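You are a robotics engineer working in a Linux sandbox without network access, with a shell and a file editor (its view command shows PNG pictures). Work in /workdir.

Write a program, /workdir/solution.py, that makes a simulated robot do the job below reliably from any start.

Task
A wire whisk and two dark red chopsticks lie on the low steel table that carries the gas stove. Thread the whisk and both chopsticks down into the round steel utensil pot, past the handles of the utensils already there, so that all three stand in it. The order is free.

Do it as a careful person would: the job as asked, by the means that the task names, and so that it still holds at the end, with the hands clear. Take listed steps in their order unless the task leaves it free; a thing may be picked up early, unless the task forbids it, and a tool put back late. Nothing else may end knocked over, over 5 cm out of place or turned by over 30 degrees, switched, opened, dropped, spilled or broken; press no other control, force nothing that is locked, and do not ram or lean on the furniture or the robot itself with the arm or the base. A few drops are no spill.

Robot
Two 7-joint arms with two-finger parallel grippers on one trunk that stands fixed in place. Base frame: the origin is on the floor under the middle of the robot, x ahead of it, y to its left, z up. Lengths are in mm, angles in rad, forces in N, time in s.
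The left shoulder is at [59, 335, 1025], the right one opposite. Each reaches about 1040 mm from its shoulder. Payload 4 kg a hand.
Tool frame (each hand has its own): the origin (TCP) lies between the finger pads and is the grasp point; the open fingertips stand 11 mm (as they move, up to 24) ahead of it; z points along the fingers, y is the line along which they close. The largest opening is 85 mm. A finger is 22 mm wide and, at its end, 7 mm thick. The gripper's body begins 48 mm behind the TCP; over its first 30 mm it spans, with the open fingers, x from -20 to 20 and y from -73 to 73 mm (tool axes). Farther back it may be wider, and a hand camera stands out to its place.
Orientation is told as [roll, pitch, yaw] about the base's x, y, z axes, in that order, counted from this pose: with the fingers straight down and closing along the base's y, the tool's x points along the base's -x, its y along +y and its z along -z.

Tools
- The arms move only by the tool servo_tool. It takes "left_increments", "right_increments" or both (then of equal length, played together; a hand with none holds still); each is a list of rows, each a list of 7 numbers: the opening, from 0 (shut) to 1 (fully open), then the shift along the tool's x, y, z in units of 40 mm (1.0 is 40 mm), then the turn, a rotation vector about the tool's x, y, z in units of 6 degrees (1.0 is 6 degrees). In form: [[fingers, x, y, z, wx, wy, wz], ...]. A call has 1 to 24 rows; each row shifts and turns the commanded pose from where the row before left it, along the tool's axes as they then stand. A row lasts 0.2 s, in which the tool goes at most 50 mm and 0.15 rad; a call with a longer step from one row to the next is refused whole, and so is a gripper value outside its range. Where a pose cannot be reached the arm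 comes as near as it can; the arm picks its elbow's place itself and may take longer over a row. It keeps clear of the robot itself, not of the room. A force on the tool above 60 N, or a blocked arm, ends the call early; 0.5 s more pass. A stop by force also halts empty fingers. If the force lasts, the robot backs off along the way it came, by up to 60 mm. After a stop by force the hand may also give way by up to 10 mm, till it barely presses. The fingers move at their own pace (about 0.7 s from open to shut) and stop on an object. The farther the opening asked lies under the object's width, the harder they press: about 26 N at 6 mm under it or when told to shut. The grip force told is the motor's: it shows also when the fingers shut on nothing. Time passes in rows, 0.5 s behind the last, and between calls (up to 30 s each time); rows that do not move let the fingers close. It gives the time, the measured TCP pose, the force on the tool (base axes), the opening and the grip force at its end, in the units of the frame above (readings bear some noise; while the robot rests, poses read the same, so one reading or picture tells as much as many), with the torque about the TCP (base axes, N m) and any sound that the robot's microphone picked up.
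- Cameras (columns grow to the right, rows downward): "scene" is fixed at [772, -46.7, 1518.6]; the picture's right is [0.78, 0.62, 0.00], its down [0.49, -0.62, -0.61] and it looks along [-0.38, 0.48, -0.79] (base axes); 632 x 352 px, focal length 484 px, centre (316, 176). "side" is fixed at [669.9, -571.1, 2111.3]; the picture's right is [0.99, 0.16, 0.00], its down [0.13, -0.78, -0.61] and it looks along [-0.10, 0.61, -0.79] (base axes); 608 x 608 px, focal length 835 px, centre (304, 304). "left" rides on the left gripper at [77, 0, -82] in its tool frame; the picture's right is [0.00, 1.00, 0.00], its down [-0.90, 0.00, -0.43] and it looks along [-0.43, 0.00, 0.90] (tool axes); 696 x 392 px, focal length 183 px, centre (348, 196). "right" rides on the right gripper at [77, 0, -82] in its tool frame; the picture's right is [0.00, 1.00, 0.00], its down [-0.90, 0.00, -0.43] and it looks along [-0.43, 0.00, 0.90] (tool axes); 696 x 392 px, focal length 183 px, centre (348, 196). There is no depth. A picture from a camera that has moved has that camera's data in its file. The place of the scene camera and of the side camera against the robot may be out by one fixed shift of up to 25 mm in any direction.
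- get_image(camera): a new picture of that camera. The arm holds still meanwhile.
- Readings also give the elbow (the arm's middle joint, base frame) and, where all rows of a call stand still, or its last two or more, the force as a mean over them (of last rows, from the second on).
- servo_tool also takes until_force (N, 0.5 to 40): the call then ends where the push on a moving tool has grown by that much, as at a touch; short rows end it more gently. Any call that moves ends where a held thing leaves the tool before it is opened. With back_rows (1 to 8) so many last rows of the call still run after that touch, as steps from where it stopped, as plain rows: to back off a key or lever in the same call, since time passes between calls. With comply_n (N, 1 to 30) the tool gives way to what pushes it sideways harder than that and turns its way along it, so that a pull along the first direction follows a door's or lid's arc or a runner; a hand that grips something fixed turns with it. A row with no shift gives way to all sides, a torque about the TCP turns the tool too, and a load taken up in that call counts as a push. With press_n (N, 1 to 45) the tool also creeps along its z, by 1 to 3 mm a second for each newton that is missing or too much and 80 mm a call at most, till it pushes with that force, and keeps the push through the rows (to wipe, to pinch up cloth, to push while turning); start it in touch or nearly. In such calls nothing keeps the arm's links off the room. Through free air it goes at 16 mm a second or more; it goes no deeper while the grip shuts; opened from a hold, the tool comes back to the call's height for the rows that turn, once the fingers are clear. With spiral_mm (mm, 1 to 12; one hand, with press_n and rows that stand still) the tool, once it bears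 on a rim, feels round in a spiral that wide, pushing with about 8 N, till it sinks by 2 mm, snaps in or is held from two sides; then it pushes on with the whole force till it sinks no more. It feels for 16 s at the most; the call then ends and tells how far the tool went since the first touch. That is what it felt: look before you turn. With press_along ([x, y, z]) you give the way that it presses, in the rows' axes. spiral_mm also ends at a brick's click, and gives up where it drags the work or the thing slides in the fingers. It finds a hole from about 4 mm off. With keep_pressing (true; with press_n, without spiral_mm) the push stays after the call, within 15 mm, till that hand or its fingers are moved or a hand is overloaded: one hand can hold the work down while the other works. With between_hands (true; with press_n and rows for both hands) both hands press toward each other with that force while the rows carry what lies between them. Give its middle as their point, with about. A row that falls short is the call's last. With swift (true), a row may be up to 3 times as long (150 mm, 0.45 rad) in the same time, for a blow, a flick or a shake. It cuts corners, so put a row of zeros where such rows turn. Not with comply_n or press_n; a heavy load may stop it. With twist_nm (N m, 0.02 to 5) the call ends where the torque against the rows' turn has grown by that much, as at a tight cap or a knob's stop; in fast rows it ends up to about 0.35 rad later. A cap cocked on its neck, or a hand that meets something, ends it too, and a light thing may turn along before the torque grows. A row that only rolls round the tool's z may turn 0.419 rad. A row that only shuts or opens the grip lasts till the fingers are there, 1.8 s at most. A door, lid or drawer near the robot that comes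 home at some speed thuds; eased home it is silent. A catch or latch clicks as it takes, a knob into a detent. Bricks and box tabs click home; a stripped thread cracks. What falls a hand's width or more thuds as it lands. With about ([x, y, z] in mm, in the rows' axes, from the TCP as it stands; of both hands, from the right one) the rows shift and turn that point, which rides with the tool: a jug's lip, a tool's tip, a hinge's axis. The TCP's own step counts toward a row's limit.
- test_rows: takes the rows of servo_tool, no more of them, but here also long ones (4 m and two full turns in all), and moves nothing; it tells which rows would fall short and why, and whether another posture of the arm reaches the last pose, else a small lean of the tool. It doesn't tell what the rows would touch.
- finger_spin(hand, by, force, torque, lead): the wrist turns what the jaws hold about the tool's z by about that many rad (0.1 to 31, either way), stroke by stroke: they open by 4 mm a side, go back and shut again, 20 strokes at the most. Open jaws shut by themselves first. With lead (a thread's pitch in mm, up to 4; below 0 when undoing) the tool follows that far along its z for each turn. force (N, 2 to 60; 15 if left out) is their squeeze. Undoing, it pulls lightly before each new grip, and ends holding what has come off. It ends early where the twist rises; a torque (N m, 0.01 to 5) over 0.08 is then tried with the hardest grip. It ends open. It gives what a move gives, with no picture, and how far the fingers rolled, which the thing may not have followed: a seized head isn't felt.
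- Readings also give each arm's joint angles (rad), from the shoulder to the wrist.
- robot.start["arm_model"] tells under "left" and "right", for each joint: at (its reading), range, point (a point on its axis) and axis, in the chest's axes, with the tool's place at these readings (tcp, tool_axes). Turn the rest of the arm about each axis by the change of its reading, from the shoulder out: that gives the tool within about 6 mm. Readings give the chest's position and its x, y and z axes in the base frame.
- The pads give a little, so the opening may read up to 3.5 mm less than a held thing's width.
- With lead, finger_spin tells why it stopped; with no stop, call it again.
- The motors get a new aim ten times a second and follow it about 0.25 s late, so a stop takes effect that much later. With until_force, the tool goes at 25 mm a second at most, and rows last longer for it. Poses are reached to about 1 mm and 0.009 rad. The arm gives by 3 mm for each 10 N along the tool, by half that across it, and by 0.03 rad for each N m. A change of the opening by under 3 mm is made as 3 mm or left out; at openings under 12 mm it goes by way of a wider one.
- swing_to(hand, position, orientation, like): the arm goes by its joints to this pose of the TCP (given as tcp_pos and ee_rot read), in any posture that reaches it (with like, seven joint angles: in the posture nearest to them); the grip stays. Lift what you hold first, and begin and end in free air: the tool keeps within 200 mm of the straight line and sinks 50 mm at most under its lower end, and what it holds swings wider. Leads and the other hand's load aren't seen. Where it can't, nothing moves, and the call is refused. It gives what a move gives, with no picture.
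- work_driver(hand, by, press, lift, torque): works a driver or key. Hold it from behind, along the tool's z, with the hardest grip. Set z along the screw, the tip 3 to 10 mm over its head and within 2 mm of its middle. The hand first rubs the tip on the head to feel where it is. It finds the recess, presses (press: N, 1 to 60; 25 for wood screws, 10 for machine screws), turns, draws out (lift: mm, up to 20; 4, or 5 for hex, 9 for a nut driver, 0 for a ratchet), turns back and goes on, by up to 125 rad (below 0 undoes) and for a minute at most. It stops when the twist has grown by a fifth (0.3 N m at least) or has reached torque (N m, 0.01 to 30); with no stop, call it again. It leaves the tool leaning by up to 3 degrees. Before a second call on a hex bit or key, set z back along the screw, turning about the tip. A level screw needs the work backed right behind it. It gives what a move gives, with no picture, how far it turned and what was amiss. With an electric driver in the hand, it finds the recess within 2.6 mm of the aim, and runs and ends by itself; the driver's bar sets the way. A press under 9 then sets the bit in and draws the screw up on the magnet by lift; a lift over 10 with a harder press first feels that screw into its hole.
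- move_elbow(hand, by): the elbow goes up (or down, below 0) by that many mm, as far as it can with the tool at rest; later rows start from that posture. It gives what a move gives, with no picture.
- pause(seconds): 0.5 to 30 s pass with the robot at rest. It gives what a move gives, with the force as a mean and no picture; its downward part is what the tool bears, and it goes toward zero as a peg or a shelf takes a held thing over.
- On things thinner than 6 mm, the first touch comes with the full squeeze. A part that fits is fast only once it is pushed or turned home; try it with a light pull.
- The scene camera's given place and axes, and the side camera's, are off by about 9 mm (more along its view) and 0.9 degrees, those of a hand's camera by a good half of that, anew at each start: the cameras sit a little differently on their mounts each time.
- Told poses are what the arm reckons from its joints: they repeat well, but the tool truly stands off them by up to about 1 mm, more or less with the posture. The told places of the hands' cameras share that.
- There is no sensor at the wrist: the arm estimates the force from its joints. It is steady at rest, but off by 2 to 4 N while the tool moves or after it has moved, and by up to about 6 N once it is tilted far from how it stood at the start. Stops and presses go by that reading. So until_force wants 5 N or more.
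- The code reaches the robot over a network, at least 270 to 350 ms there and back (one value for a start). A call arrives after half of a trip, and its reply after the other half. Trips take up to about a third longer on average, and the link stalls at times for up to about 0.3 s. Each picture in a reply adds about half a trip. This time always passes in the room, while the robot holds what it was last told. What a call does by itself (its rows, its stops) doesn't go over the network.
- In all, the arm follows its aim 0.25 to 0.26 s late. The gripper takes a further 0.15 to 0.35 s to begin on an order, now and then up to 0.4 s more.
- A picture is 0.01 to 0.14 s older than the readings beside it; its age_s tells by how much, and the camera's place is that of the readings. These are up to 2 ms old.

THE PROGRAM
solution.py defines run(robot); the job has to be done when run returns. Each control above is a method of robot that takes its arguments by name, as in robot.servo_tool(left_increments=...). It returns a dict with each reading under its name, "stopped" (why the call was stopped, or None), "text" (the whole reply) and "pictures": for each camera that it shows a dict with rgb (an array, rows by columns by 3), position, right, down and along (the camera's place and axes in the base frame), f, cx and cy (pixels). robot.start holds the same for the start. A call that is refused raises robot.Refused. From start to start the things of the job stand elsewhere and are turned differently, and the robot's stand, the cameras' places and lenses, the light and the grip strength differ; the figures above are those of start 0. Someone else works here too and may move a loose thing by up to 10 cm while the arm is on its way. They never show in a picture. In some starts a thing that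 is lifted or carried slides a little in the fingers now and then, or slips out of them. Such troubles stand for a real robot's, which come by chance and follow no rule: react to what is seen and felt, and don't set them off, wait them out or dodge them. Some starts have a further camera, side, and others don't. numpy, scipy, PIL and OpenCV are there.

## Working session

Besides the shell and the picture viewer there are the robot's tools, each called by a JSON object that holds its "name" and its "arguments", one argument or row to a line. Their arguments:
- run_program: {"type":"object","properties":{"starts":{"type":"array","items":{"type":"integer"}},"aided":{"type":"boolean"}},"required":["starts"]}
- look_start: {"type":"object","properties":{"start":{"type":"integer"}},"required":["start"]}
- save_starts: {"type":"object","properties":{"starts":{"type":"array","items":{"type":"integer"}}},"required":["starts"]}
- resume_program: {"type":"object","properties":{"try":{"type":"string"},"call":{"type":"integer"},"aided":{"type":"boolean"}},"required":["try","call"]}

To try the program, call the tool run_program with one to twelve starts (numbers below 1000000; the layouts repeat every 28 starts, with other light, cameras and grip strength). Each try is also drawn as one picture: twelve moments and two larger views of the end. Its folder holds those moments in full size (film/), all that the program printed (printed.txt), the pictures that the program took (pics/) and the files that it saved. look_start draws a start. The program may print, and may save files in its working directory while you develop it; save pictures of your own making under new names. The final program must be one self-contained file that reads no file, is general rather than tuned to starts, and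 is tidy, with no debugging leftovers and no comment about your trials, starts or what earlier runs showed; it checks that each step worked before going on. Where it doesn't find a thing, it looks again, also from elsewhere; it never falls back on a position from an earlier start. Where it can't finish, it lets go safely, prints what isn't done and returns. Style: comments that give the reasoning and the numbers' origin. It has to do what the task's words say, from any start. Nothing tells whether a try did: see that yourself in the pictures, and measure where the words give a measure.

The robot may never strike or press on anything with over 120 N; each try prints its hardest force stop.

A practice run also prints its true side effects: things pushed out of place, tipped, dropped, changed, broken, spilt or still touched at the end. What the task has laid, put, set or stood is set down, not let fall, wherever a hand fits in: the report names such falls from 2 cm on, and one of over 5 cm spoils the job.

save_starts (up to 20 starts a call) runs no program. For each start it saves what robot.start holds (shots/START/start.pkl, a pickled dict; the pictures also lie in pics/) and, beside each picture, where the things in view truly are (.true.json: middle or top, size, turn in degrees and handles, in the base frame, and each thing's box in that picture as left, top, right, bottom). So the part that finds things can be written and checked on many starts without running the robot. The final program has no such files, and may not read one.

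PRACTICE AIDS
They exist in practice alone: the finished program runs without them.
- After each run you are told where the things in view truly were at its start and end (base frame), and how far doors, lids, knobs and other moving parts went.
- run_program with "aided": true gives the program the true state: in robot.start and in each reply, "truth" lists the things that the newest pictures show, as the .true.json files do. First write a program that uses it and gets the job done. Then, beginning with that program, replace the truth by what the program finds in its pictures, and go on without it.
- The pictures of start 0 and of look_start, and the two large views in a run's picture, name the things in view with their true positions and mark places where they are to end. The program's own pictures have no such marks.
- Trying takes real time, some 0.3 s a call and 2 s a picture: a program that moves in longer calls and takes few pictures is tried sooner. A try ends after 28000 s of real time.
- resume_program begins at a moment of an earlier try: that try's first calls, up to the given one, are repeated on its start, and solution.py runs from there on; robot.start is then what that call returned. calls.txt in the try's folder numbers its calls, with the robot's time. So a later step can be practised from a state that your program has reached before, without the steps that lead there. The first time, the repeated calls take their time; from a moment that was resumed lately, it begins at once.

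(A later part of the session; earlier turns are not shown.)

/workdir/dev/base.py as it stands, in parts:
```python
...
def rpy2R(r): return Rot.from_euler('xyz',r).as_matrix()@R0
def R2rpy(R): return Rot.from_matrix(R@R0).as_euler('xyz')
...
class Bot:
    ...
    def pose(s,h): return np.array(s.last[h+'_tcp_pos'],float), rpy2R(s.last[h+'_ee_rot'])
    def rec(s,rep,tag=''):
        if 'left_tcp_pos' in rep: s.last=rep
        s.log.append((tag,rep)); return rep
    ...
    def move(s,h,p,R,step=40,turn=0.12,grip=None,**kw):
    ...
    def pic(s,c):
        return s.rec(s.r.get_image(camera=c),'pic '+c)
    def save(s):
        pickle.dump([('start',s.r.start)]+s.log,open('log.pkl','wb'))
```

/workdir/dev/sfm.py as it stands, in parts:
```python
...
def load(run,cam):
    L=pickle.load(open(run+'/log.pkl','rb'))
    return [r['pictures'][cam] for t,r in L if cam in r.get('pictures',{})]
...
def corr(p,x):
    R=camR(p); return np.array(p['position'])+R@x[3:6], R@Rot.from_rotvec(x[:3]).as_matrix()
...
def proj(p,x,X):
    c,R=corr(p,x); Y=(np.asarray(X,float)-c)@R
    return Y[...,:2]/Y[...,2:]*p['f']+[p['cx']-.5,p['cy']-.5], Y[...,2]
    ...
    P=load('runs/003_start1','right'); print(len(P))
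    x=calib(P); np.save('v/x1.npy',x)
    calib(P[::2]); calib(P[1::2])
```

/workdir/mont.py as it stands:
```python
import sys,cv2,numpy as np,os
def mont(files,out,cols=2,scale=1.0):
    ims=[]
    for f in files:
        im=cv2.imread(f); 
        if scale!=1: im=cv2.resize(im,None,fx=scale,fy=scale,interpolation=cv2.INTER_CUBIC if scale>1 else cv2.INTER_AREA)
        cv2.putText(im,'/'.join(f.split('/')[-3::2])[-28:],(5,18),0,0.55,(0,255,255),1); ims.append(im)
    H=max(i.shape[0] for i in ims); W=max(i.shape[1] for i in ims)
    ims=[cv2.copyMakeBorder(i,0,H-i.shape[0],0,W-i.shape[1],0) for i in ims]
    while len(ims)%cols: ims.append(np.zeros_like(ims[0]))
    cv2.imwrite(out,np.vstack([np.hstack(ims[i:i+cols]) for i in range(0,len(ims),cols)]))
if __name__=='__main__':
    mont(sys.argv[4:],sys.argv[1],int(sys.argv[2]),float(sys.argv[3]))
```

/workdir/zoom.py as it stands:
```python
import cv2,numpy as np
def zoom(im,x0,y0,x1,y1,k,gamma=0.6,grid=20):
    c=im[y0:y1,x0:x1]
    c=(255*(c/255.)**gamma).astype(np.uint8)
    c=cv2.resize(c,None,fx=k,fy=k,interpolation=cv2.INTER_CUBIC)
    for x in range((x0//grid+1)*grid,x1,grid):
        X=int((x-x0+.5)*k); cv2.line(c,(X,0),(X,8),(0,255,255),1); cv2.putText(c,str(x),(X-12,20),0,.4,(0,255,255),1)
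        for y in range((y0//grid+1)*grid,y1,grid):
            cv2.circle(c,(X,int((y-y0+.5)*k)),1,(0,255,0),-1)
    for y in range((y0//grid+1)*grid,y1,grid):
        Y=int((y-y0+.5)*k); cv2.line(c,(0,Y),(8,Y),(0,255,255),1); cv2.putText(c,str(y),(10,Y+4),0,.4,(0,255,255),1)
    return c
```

```bash
cd /workdir; cat > dev/kin.py <<'E'
class Arm:
    def __init__(s,start,h):
        m=start['arm_model'][h]
        C=np.array(start['chest axes'],float).T; c=np.array(start['chest position'],float)
        s.at=np.array(m['at']); s.lo,s.hi=np.array(m['range']).T
        s.pt=np.array(m['point'])@C.T+c; s.ax=np.array(m['axis'])@C.T; s.ax/=np.linalg.norm(s.ax,axis=1)[:,None]
        s.tcp=C@m['tcp']+c; s.R=Rot.from_matrix(C@np.array(m['tool_axes']).T).as_matrix()
        s.K=np.array([[[0,-a[2],a[1]],[a[2],0,-a[0]],[-a[1],a[0],0]] for a in s.ax]); s.K2=s.K@s.K
    def fk(s,q):
        q=np.atleast_2d(q); n=len(q); d=q-s.at
        R=np.broadcast_to(np.eye(3),(n,3,3)); t=np.zeros((n,3)); P=np.empty((n,7,3)); A=np.empty((n,7,3))
        for j in range(7):
            P[:,j]=R@s.pt[j]+t; A[:,j]=R@s.ax[j]
            R=R@(np.eye(3)+np.sin(d[:,j])[:,None,None]*s.K[j]+(1-np.cos(d[:,j]))[:,None,None]*s.K2[j])
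            t=P[:,j]-R@s.pt[j]
        return R@s.tcp+t,R@s.R,P,A
    def ik(s,p,R,q,iters=40,margin=0.1):
        q=np.array(np.atleast_2d(q),float)
        for i in range(iters):
            t,Q,P,A=s.fk(q)
            e=np.c_[(p-t)/400,Rot.from_matrix(R@Q.transpose(0,2,1)).as_rotvec()]
            J=np.concatenate([np.cross(A,t[:,None]-P)/400,A],2).transpose(0,2,1)
            dq=(J.transpose(0,2,1)@np.linalg.solve(J@J.transpose(0,2,1)+1e-3*np.eye(6),e[...,None]))[...,0]
            dq*=np.minimum(1,0.4/(abs(dq).max(1,keepdims=True)+1e-9))
            q=np.clip(q+dq,s.lo+margin,s.hi-margin)
        return q,np.linalg.norm(e,axis=1)<0.004
def best_q(arm,p,R,qnow,w=0.1,n=200):
    rng=np.random.default_rng(0)
    q0=np.array([0,.8,0,1.2,0,.8,0])+rng.uniform(-1,1,(n,7))*[1.5,.5,1.5,.5,2.5,1,3]
    q,ok=arm.ik(np.array(p,float),R,q0); q=q[ok]
    if not len(q): return None
    P=arm.fk(q)[2]
    cost=-P[:,3,2]/200+((q/arm.hi)**8).sum(1)*3+w*np.linalg.norm(q-qnow,axis=1)
    return q[np.argmin(cost)]
def look_R(z,xhint):
    z=np.array(z,float); z/=np.linalg.norm(z); x=np.array(xhint,float); x-=z*(x@z); x/=np.linalg.norm(x)
    return np.array([x,np.cross(z,x),z]).T
def swing(b,arm,h,p,R):
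    q=best_q(arm,p,R,np.array(b.last[h+'_joint angles']))
    if q is None: print('no ik',p); return
    t0=b.last['t']; q0=np.array(b.last[h+'_joint angles'])
    try: rep=b.rec(b.r.swing_to(hand=h,position=[float(v) for v in p],orientation=R2rpy(R).tolist(),like=q.tolist()),'swing')
    except b.r.Refused as e: print('refused',e); return
    pp,Q=b.pose(h)
    print('swing',h,np.round(p),'err',np.round(pp-p,1),round(np.linalg.norm(Rot.from_matrix(Q.T@R).as_rotvec()),3),'q',q.round(2),'dq',(rep[h+'_joint angles']-q).round(2),'maxmove',abs(q-q0).max().round(2),'dt',round(rep['t']-t0,1),rep['stopped'],'fkerr',(arm.fk(rep[h+'_joint angles'])[0][0]-pp).round(1))
    return rep
E
cat > dev/e2.py <<'E'
def run(robot):
    b=Bot(robot); A={h:Arm(robot.start,h) for h in ('left','right')}
    d=np.radians
    b.move('left',[400,350,1100],rpy2R([0,0,0]))
    b.move('right',[450,-300,1050],rpy2R([0,0,0]))
    # left looks along -y at the right hand
    swing(b,A['left'],'left',[420,120,1150],look_R([0,-1,0.3],[0,0,1]))
    swing(b,A['right'],'right',[420,-100,1080],look_R([0,0,-1],[1,0,0]))
    b.pic('left')
    b.rec(robot.servo_tool(right_increments=[[0,0,0,0,0,0,0]]*2)); b.grip['right']=0; print(b.last['right_width'],b.last['right_gripper_force'],b.last['t'])
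    b.pic('left'); b.pic('right')
    for a in (45,90):
        b.move('right',[420,-100,1080],look_R([0,0,-1],[np.cos(d(a)),np.sin(d(a)),0])); b.pic('left')
    for a in (-45,-90):
        b.move('right',[420,-100,1080],look_R([0,0,-1],[np.cos(d(a)),np.sin(d(a)),0])); b.pic('left')
    b.move('right',[420,-100,1080],look_R([0,0,-1],[0,-1,0]),grip=1); b.pic('left')
    swing(b,A['left'],'left',[450,350,1150],look_R([0.3,0,-1],[1,0,0])); b.pic('left')
    swing(b,A['left'],'left',[800,230,1120],look_R([0.8,-.4,-.4],[0,0,1])); b.pic('left')
    swing(b,A['left'],'left',[450,350,1150],look_R([0.3,0,-1],[1,0,0]))
    for p,z,x in [([600,-80,1000],[0.2,0,-1],[1,0,0]),([620,-80,870],[0.2,0,-1],[1,0,0]),([700,-60,1000],[0.6,0.2,-1],[1,0,0]),([820,-10,1000],[1,0.3,-.7],[0,0,1]),([900,20,1020],[1,0.4,-.4],[0,0,1]),([900,20,920],[1,0.4,-.4],[0,0,1]),([940,40,1000],[1,0.4,-.4],[0,-1,0.3]),([700,-60,1000],[0.6,0.2,-1],[1,0,0]),([600,-80,900],[0.5,0.2,-.6],[1,0,0])]:
        swing(b,A['right'],'right',p,look_R(z,x)); b.pic('right')
    b.save()
E
cat dev/base.py dev/kin.py dev/e2.py > solution.py
```

```text
(no output)
```

{"name": "run_program", "arguments": {
  "starts": [1],
  "aided": true
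}}

```text
start 1: the program ran to its end; ended at 84 s after 41 calls; force stops 0; side effects: none; picture: runs/004_start1/film.png
truly, at the start (base frame, mm): whisk middle [646.0, -15.0, 707.0], turned -177.0 degrees; red lacquer chopstick middle [706.0, -199.0, 683.0], turned 0.0 degrees; red lacquer chopstick middle [630.0, -120.0, 683.0], turned 0.0 degrees; black wok middle [712.0, 236.0, 912.0], turned -132.0 degrees; near burner knob middle [532.0, 295.0, 789.0], turned to 0.0 degrees (shut 0.0, open 160.0); glass wok lid middle [765.0, 295.0, 984.0], turned 0.0 degrees; slotted wooden block middle [845.0, -115.0, 750.0], turned 0.0 degrees; steel worktop first drawer middle [750.0, -575.0, 648.0], slid to 0.0 (shut 0.0, open 464.0); steel skimmer middle [916.0, -30.0, 811.0], turned 64.0 degrees; steel ladle middle [932.0, -32.0, 820.0], turned 60.0 degrees
truly, at the end (base frame, mm): whisk middle [646.0, -15.0, 707.0], turned -177.0 degrees; red lacquer chopstick middle [706.0, -199.0, 683.0], turned 0.0 degrees; red lacquer chopstick middle [630.0, -120.0, 683.0], turned 0.0 degrees; slotted wooden block middle [845.0, -115.0, 750.0], turned 0.0 degrees; steel skimmer middle [917.0, -30.0, 811.0], turned 68.0 degrees; steel ladle middle [936.0, -31.0, 820.0], turned 68.0 degrees; black wok middle [712.0, 236.0, 912.0], turned -132.0 degrees; glass wok lid middle [765.0, 295.0, 984.0], turned 0.0 degrees; near burner knob middle [532.0, 295.0, 789.0], turned to 0.0 degrees (shut 0.0, open 160.0); steel wok turner middle [963.0, -24.0, 827.0], turned 74.0 degrees; steel utensil pot middle [935.0, 15.0, 755.0], turned 0.0 degrees
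truly, parts that move: near burner knob turns from 0 (shut) to 160 (open) degrees: 0 at the start, 0 to 0 on the way, 0 at the end; steel worktop first drawer slides from 0 (shut) to 464 (open) mm: 0 at the start, 0 to 0 on the way, 0 at the end; far burner knob turns from 0 (shut) to 160 (open) degrees: 0 at the start, 0 to 0 on the way, 0 at the end
F [0.0, -1.7, -0.7] w 0.0 t 28.7 []
move right [ 420 -100 1080] err [-0.5 -0.1 -0.3] 0.004 q [0.895, 0.284, 0.452, 1.436, -0.122, 1.447, -2.012] F [0.1, -1.8, -0.7] w 85.3 t 30.7 []
swing left [ 450  350 1150] err [-0.2 -0.3 -0.1] 0.003 q [-1.07 -0.01 -0.97  1.57 -0.04  1.28  0.11] dq [ 0.21 -0.    0.2   0.    0.    0.   -0.01] maxmove 2.95 dt 10.1 None fkerr [-0.2  0.  -0.2]
swing left [ 800  230 1120] err [ 0.1 -0.2 -0.2] 0.004 q [-0.25  0.54 -0.3   1.52 -1.45  0.34  1.78] dq [-0.  0. -0. -0.  0.  0. -0.] maxmove 1.68 dt 6.3 None fkerr [ 0.4  0.3 -0.5]
swing left [ 450  350 1150] err [0.1 0.2 0.2] 0.005 q [-0.48 -0.02 -0.4   1.59 -0.03  1.28  0.09] dq [ 0.07 -0.    0.07  0.   -0.   -0.    0.01] maxmove 1.69 dt 6.5 None fkerr [-0.4  0.3 -0.4]
swing right [ 600  -80 1000] err [ 0.   0.2 -0.4] 0.003 q [ 0.51  0.59  0.06  1.21  0.06  1.17 -0.48] dq [ 0.  0.  0. -0.  0.  0. -0.] maxmove 1.53 dt 5.5 None fkerr [ 0.2 -0.2 -0.2]
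swing right [620 -80 870] err [ 0.3 -0.1 -0.8] 0.003 q [ 0.49  0.75  0.06  1.35  0.06  0.86 -0.49] dq [ 0.    0.    0.   -0.   -0.01  0.    0.  ] maxmove 0.31 dt 2.4 None fkerr [-0.3  0.2  0.1]
swing right [ 700  -60 1000] err [-0.2  0.  -1.7] 0.003 q [ 0.45  0.59  0.05  1.34  0.04  0.65 -0.5 ] dq [ 0.    0.    0.01  0.   -0.01 -0.01  0.01] maxmove 0.22 dt 2.9 None fkerr [ 0.4 -0.4  0.3]
swing right [ 820  -10 1000] err [-0.3  0.   0. ] 0.004 q [ 0.54  0.78  0.19  1.31  0.26  0.1  -0.43] dq [ 0.01  0.    0.01  0.   -0.03 -0.    0.02] maxmove 0.54 dt 3.9 None fkerr [-0.  -0.7 -0.5]
swing right [ 900   20 1020] err [ 0.4 -0.3 -0.8] 0.008 q [ 0.45  0.94  0.12  1.11  0.25 -0.12 -0.34] dq [ 0.   -0.    0.   -0.01  0.01  0.01 -0.01] maxmove 0.22 dt 2.2 None fkerr [ 0.3 -0.1  1.6]
swing right [900  20 920] err [-0.3 -0.1  0.1] 0.002 q [ 0.47  1.09  0.14  1.15  0.09 -0.31 -0.21] dq [-0.   -0.   -0.01  0.   -0.02 -0.    0.02] maxmove 0.2 dt 2.1 None fkerr [ 0.3 -0.7  0.2]
swing right [ 940   40 1000] err [ 0.5 -0.2  0.6] 0.003 q [ 0.41  1.08  0.03  0.86 -0.62 -0.02 -0.82] dq [ 0.   -0.    0.01 -0.01 -0.07  0.01  0.06] maxmove 0.69 dt 3.6 None fkerr [-0.1  0.3  0.8]
swing right [ 700  -60 1000] err [-0.4 -0.2  0.6] 0.006 q [ 0.49  0.59  0.12  1.34 -0.03  0.65 -0.45] dq [-0.   -0.   -0.    0.   -0.01 -0.    0.01] maxmove 0.66 dt 3.6 None fkerr [-0.1  0.  -0.1]
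swing right [600 -80 900] err [-0.2 -0.1  0.1] 0.005 q [ 0.51  0.52  0.07  2.02 -0.16 -0.13 -0.41] dq [ 0.01 -0.    0.01  0.    0.06 -0.01 -0.06] maxmove 0.77 dt 3.8 None fkerr [0.6 0.1 0.6]
```

```bash
cd /workdir; R=runs/004_start1; cut -c1-250 $R/printed.txt | head -12; ls $R/pics/*.png; python3 mont.py v/a.png 2 1.4 $(ls $R/pics/*_left.png | tail -n +2 | head -8);  python3 mont.py v/b.png 2 1.4 $(ls $R/pics/*_left.png | tail -n 1) $(ls $R/pics/*_right.png | tail -n +2 | head -9)
```

```text
move left [ 400  350 1100] err [-0.2 -0.6 -0.2] 0.003 q [-0.929, 0.152, -1.0, 1.595, 0.127, 1.464, 3.061] F [-0.6, -0.5, 0.5] w 85.3 t 2.7 []
move right [ 450 -300 1050] err [-0.5  0.  -0.4] 0.0 q [1.054, 0.492, 1.503, 1.644, -0.494, 1.473, -2.651] F [-1.2, -0.4, -0.2] w 85.3 t 4.4 []
refused it found no way there; nothing moved
swing right [ 420 -100 1080] err [-0.7 -0.1  0.1] 0.005 q [ 0.73  0.28  0.23  1.43 -0.06  1.45 -0.5 ] dq [-0.    0.   -0.01 -0.    0.    0.   -0.  ] maxmove 2.15 dt 7.6 None fkerr [0.4 0.1 0.1]
0.0 16.9 14.7
move right [ 420 -100 1080] err [0.2 0.  0.3] 0.005 q [0.628, 0.276, 0.084, 1.422, -0.019, 1.443, 0.243] F [-1.6, 0.0, -0.5] w 0.0 t 17.9 []
move right [ 420 -100 1080] err [ 0.4 -0.3  0.3] 0.0 q [0.525, 0.279, -0.054, 1.419, 0.016, 1.443, 0.991] F [-0.7, -1.1, 0.5] w 0.0 t 20.7 []
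move right [ 420 -100 1080] err [0.4 0.2 0.6] 0.007 q [0.805, 0.284, 0.333, 1.422, -0.094, 1.456, -1.26] F [-0.8, -0.5, -0.1] w 0.0 t 26.0 []
move right [ 420 -100 1080] err [-0.5 -0.1 -0.3] 0.004 q [0.895, 0.284, 0.452, 1.436, -0.122, 1.447, -2.012] F [0.0, -1.7, -0.7] w 0.0 t 28.7 []
move right [ 420 -100 1080] err [-0.5 -0.1 -0.3] 0.004 q [0.895, 0.284, 0.452, 1.436, -0.122, 1.447, -2.012] F [0.1, -1.8, -0.7] w 85.3 t 30.7 []
swing left [ 450  350 1150] err [-0.2 -0.3 -0.1] 0.003 q [-1.07 -0.01 -0.97  1.57 -0.04  1.28  0.11] dq [ 0.21 -0.    0.2   0.    0.    0.   -0.01] maxmove 2.95 dt 10.1 None fkerr [-0.2  0.  -0.2]
swing left [ 800  230 1120] err [ 0.1 -0.2 -0.2] 0.004 q [-0.25  0.54 -0.3   1.52 -1.45  0.34  1.78] dq [-0.  0. -0. -0.  0.  0. -0.] maxmove 1.68 dt 6.3 None fkerr [ 0.4  0.3 -0.5]
runs/004_start1/pics/000_left.png
runs/004_start1/pics/000_right.png
runs/004_start1/pics/000_scene.png
runs/004_start1/pics/000_side.png
runs/004_start1/pics/006_left.png
runs/004_start1/pics/008_left.png
runs/004_start1/pics/009_right.png
runs/004_start1/pics/012_left.png
runs/004_start1/pics/014_left.png
runs/004_start1/pics/017_left.png
runs/004_start1/pics/019_left.png
runs/004_start1/pics/021_left.png
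runs/004_start1/pics/025_left.png
runs/004_start1/pics/028_left.png
runs/004_start1/pics/033_right.png
runs/004_start1/pics/035_right.png
runs/004_start1/pics/038_right.png
runs/004_start1/pics/040_right.png
runs/004_start1/pics/043_right.png
runs/004_start1/pics/045_right.png
runs/004_start1/pics/048_right.png
runs/004_start1/pics/050_right.png
runs/004_start1/pics/053_right.png
```

View /workdir/v/a.png

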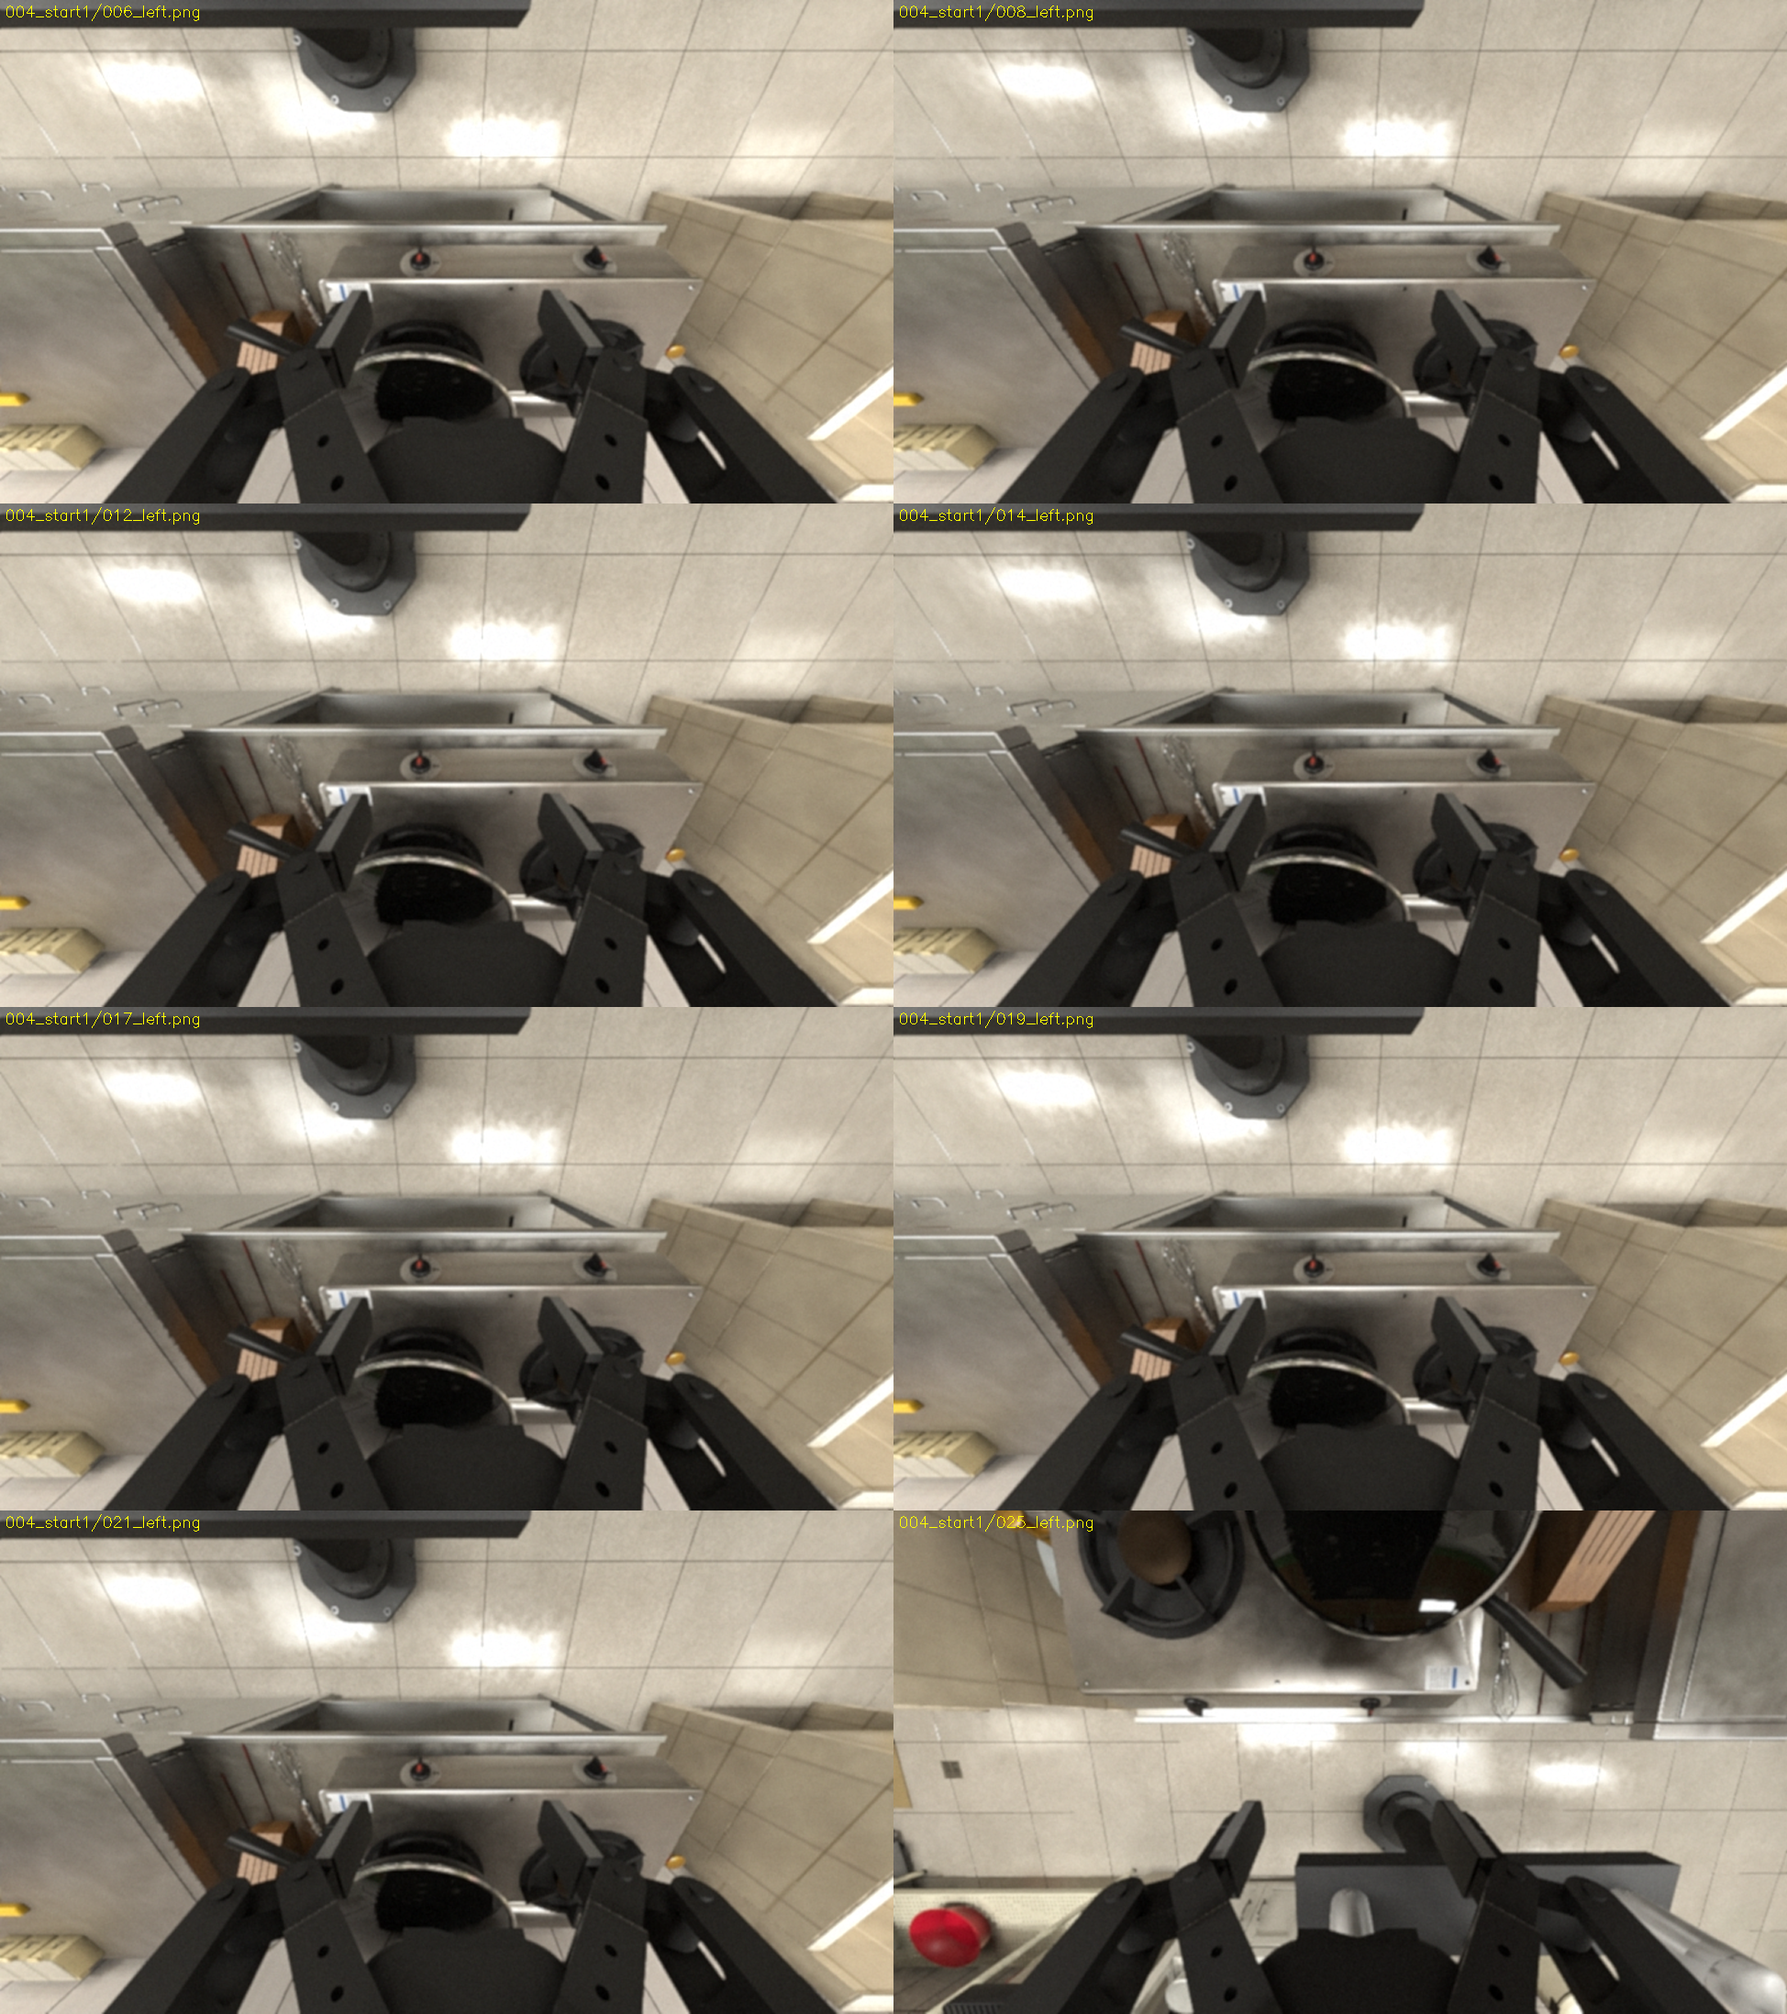

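View /workdir/v/b.png

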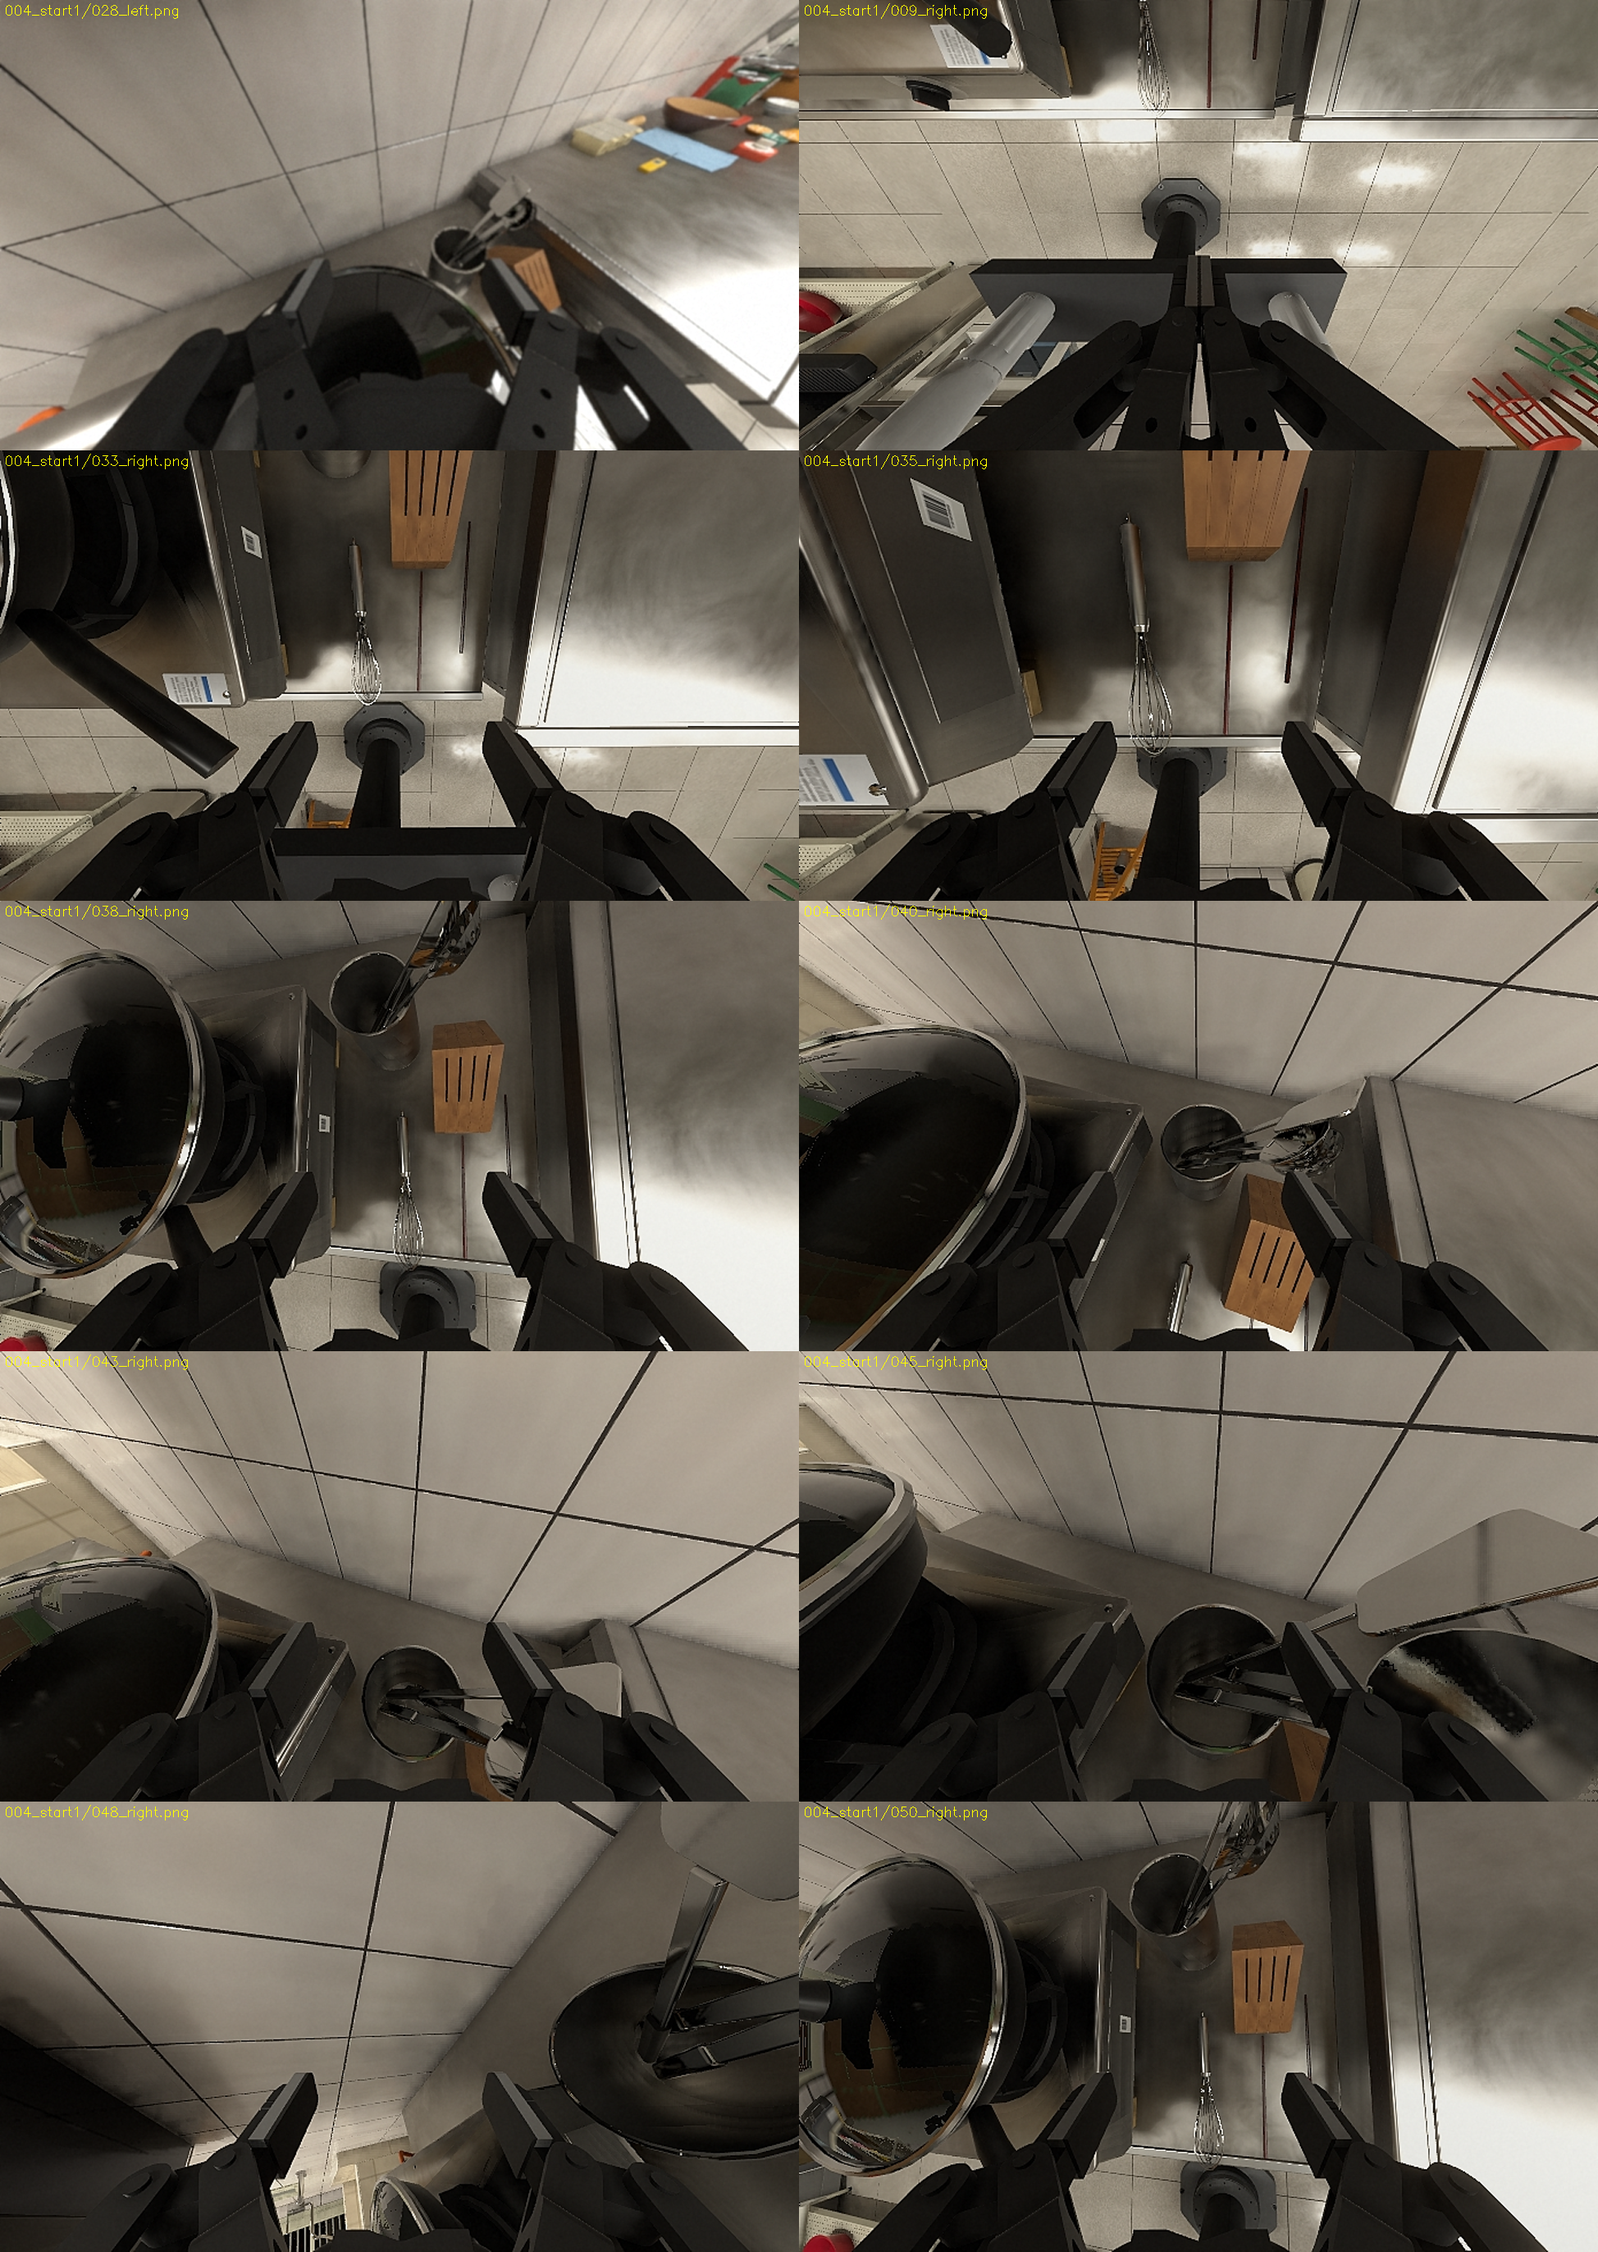

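```bash
cd /workdir; cat > dev/e2.py <<'E'
def run(robot):
    b=Bot(robot); A={h:Arm(robot.start,h) for h in ('left','right')}
    d=np.radians
    b.move('left',[400,350,1100],rpy2R([0,0,0]))
    b.move('right',[450,-300,1050],rpy2R([0,0,0]))
    swing(b,A['right'],'right',[450,-300,1050],look_R([0,0,-1],[1,0,0]))
    swing(b,A['right'],'right',[500,-100,1150],look_R([.3,1,-0.05],[0,0,1]))
    swing(b,A['left'],'left',[560,120,1120],look_R([0,0,-1],[1,0,0]))
    b.pic('right')
    b.rec(robot.servo_tool(left_increments=[[0,0,0,0,0,0,0]]*2)); b.grip['left']=0
    b.pic('right')
    for a in (-45,-105,75):
        b.move('left',[560,120,1120],look_R([0,0,-1],[np.cos(d(a)),np.sin(d(a)),0])); b.pic('right')
    b.move('left',[560,120,1120],look_R([0,0,-1],[np.cos(d(a)),np.sin(d(a)),0]),grip=1); b.pic('right')
    b.move('left',[560,120,1050],look_R([0,0,-1],[np.cos(d(-15)),np.sin(d(-15)),0]),grip=0.25); b.pic('right')
    b.save()
E
cat dev/base.py dev/kin.py dev/e2.py > solution.py
```

```text
(no output)
```

{"name": "run_program", "arguments": {
  "starts": [1]
}}

```text
start 1: the program ran to its end; ended at 52 s after 19 calls; force stops 0; side effects: none; picture: runs/005_start1/film.png
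truly, at the start (base frame, mm): whisk middle [646.0, -15.0, 707.0], turned -177.0 degrees; red lacquer chopstick middle [706.0, -199.0, 683.0], turned 0.0 degrees; red lacquer chopstick middle [630.0, -120.0, 683.0], turned 0.0 degrees; black wok middle [712.0, 236.0, 912.0], turned -132.0 degrees; near burner knob middle [532.0, 295.0, 789.0], turned to 0.0 degrees (shut 0.0, open 160.0); glass wok lid middle [765.0, 295.0, 984.0], turned 0.0 degrees; slotted wooden block middle [845.0, -115.0, 750.0], turned 0.0 degrees; steel worktop first drawer middle [750.0, -575.0, 648.0], slid to 0.0 (shut 0.0, open 464.0); steel skimmer middle [916.0, -30.0, 811.0], turned 64.0 degrees; steel ladle middle [932.0, -32.0, 820.0], turned 60.0 degrees
truly, at the end (base frame, mm): whisk middle [646.0, -15.0, 707.0], turned -177.0 degrees; red lacquer chopstick middle [706.0, -199.0, 683.0], turned 0.0 degrees; red lacquer chopstick middle [630.0, -120.0, 683.0], turned 0.0 degrees; black wok middle [712.0, 236.0, 912.0], turned -132.0 degrees; glass wok lid middle [765.0, 295.0, 984.0], turned 0.0 degrees; near burner knob middle [532.0, 295.0, 789.0], turned to 0.0 degrees (shut 0.0, open 160.0)
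truly, parts that move: near burner knob turns from 0 (shut) to 160 (open) degrees: 0 at the start, 0 to 0 on the way, 0 at the end; steel worktop first drawer slides from 0 (shut) to 464 (open) mm: 0 at the start, 0 to 0 on the way, 0 at the end; far burner knob turns from 0 (shut) to 160 (open) degrees: 0 at the start, 0 to 0 on the way, 0 at the end
move left [ 400  350 1100] err [-0.2 -0.6 -0.2] 0.003 q [-0.929, 0.152, -1.0, 1.595, 0.127, 1.464, 3.061] F [-0.6, -0.5, 0.5] w 85.3 t 2.7 []
move right [ 450 -300 1050] err [-0.5  0.  -0.4] 0.0 q [1.054, 0.492, 1.503, 1.644, -0.494, 1.473, -2.651] F [-1.2, -0.4, -0.2] w 85.3 t 4.4 []
swing right [ 450 -300 1050] err [-0.2  0.  -0.3] 0.003 q [ 0.37  0.21  0.37  1.62 -0.08  1.33  0.01] dq [ 0.04  0.    0.04 -0.   -0.01  0.    0.01] maxmove 2.66 dt 8.7 None fkerr [0.4 0.4 0.4]
swing right [ 500 -100 1150] err [-0.1  0.   0.3] 0.005 q [-0.68  0.5  -0.67  2.06  1.62 -1.16 -0.66] dq [ 0.01 -0.01  0.02  0.   -0.01 -0.01  0.  ] maxmove 2.49 dt 8.3 None fkerr [-0.1  0.1  0.4]
swing left [ 560  120 1120] err [-0.4  0.3 -0.2] 0.006 q [ 0.38  0.59 -0.03  0.81  0.02  1.74 -0.41] dq [-0.   -0.   -0.01  0.01  0.01 -0.01  0.  ] maxmove 3.47 dt 11.0 None fkerr [-0.1 -0.2 -0. ]
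move left [ 560  120 1120] err [ 1.2 -0.3 -0.3] 0.003 q [0.312, 0.6, -0.195, 0.799, 0.11, 1.751, 0.328] F [1.1, -0.1, 0.8] w 0.0 t 37.8 []
move left [ 560  120 1120] err [-0.1  0.   0.1] 0.003 q [0.232, 0.614, -0.401, 0.806, 0.23, 1.754, 1.311] F [1.1, 2.0, 0.8] w 0.0 t 41.0 []
move left [ 560  120 1120] err [-2.5 -0.7 -1.8] 0.976 q [-0.003, 0.937, -1.646, 0.799, 1.122, 2.046, 3.068] F [1.3, 2.0, 0.8] w 0.0 t 47.5 []
move left [ 560  120 1120] err [-3.7 -0.4 -2.3] 0.966 q [-0.014, 0.946, -1.681, 0.819, 1.143, 2.049, 3.06] F [0.9, 1.7, 1.4] w 85.3 t 49.5 []
move left [ 560  120 1050] err [-4.5 -1.  66.7] 2.522 q [-0.014, 0.948, -1.682, 0.824, 1.141, 2.047, 3.068] F [0.6, 1.1, 1.4] w 21.6 t 51.6 []
```

```bash
cd /workdir; cat > t3.py <<'E'
import sys; sys.path.insert(0,'dev')
from sfm import *
from base import rpy2R
from zoom import zoom
L=pickle.load(open('runs/005_start1/log.pkl','rb')); x=np.load('v/x1.npy')
V=[]
for t,r in L:
    if 'left_tcp_pos' in r: last=r
    if t=='pic right': V.append((r['pictures']['right'],np.array(last['left_tcp_pos']),rpy2R(last['left_ee_rot'])))
# rectify onto the left tool's mid planes
ims=[]
for k,ax in ((1,0),(3,1),(4,None),(2,None)):
    p,t,R=V[k]
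    c=corr(p,x)[0]; print(k,R.T@(c-t))
    if ax is None:
        l=R.T@(c-t); e=np.array([-l[1],l[0],0]); e/=np.linalg.norm(e); print(e)
    else: e=np.eye(3)[ax]
    a,z=np.meshgrid(np.arange(-120,120,.5),np.arange(-340,40,.5))
    X=t+(a[...,None]*e+z[...,None]*[0,0,1])@R.T
    uv=proj(p,x,X)[0].astype(np.float32)
    im=cv2.remap(p['rgb'][:,:,::-1],uv[...,0],uv[...,1],cv2.INTER_CUBIC); im=(255*(im/255.)**.55).astype(np.uint8)
    for aa in range(-100,101,20):
        cv2.putText(im,str(aa),((aa+120)*2-12,12),0,.35,(0,255,255),1)
        for zz in range(-320,40,20): cv2.circle(im,((aa+120)*2,(zz+340)*2),1,(0,255,0),-1)
    for zz in range(-320,40,20): cv2.putText(im,str(zz),(0,(zz+340)*2+4),0,.35,(0,255,255),1)
    ims.append(im)
cv2.imwrite('v/a.png',np.hstack(ims))
E
python3 t3.py
```

```text
1 [ -79.08846358  286.30072119 -107.55257646]
3 [ 297.10960482    3.23714575 -105.77529394]
4 [-163.86144766 -246.08866904 -107.85291583]
[ 0.83235874 -0.55423725  0.        ]
2 [ 143.34414371  260.3144066  -106.2421994 ]
[-0.8759725   0.48236104  0.        ]
```

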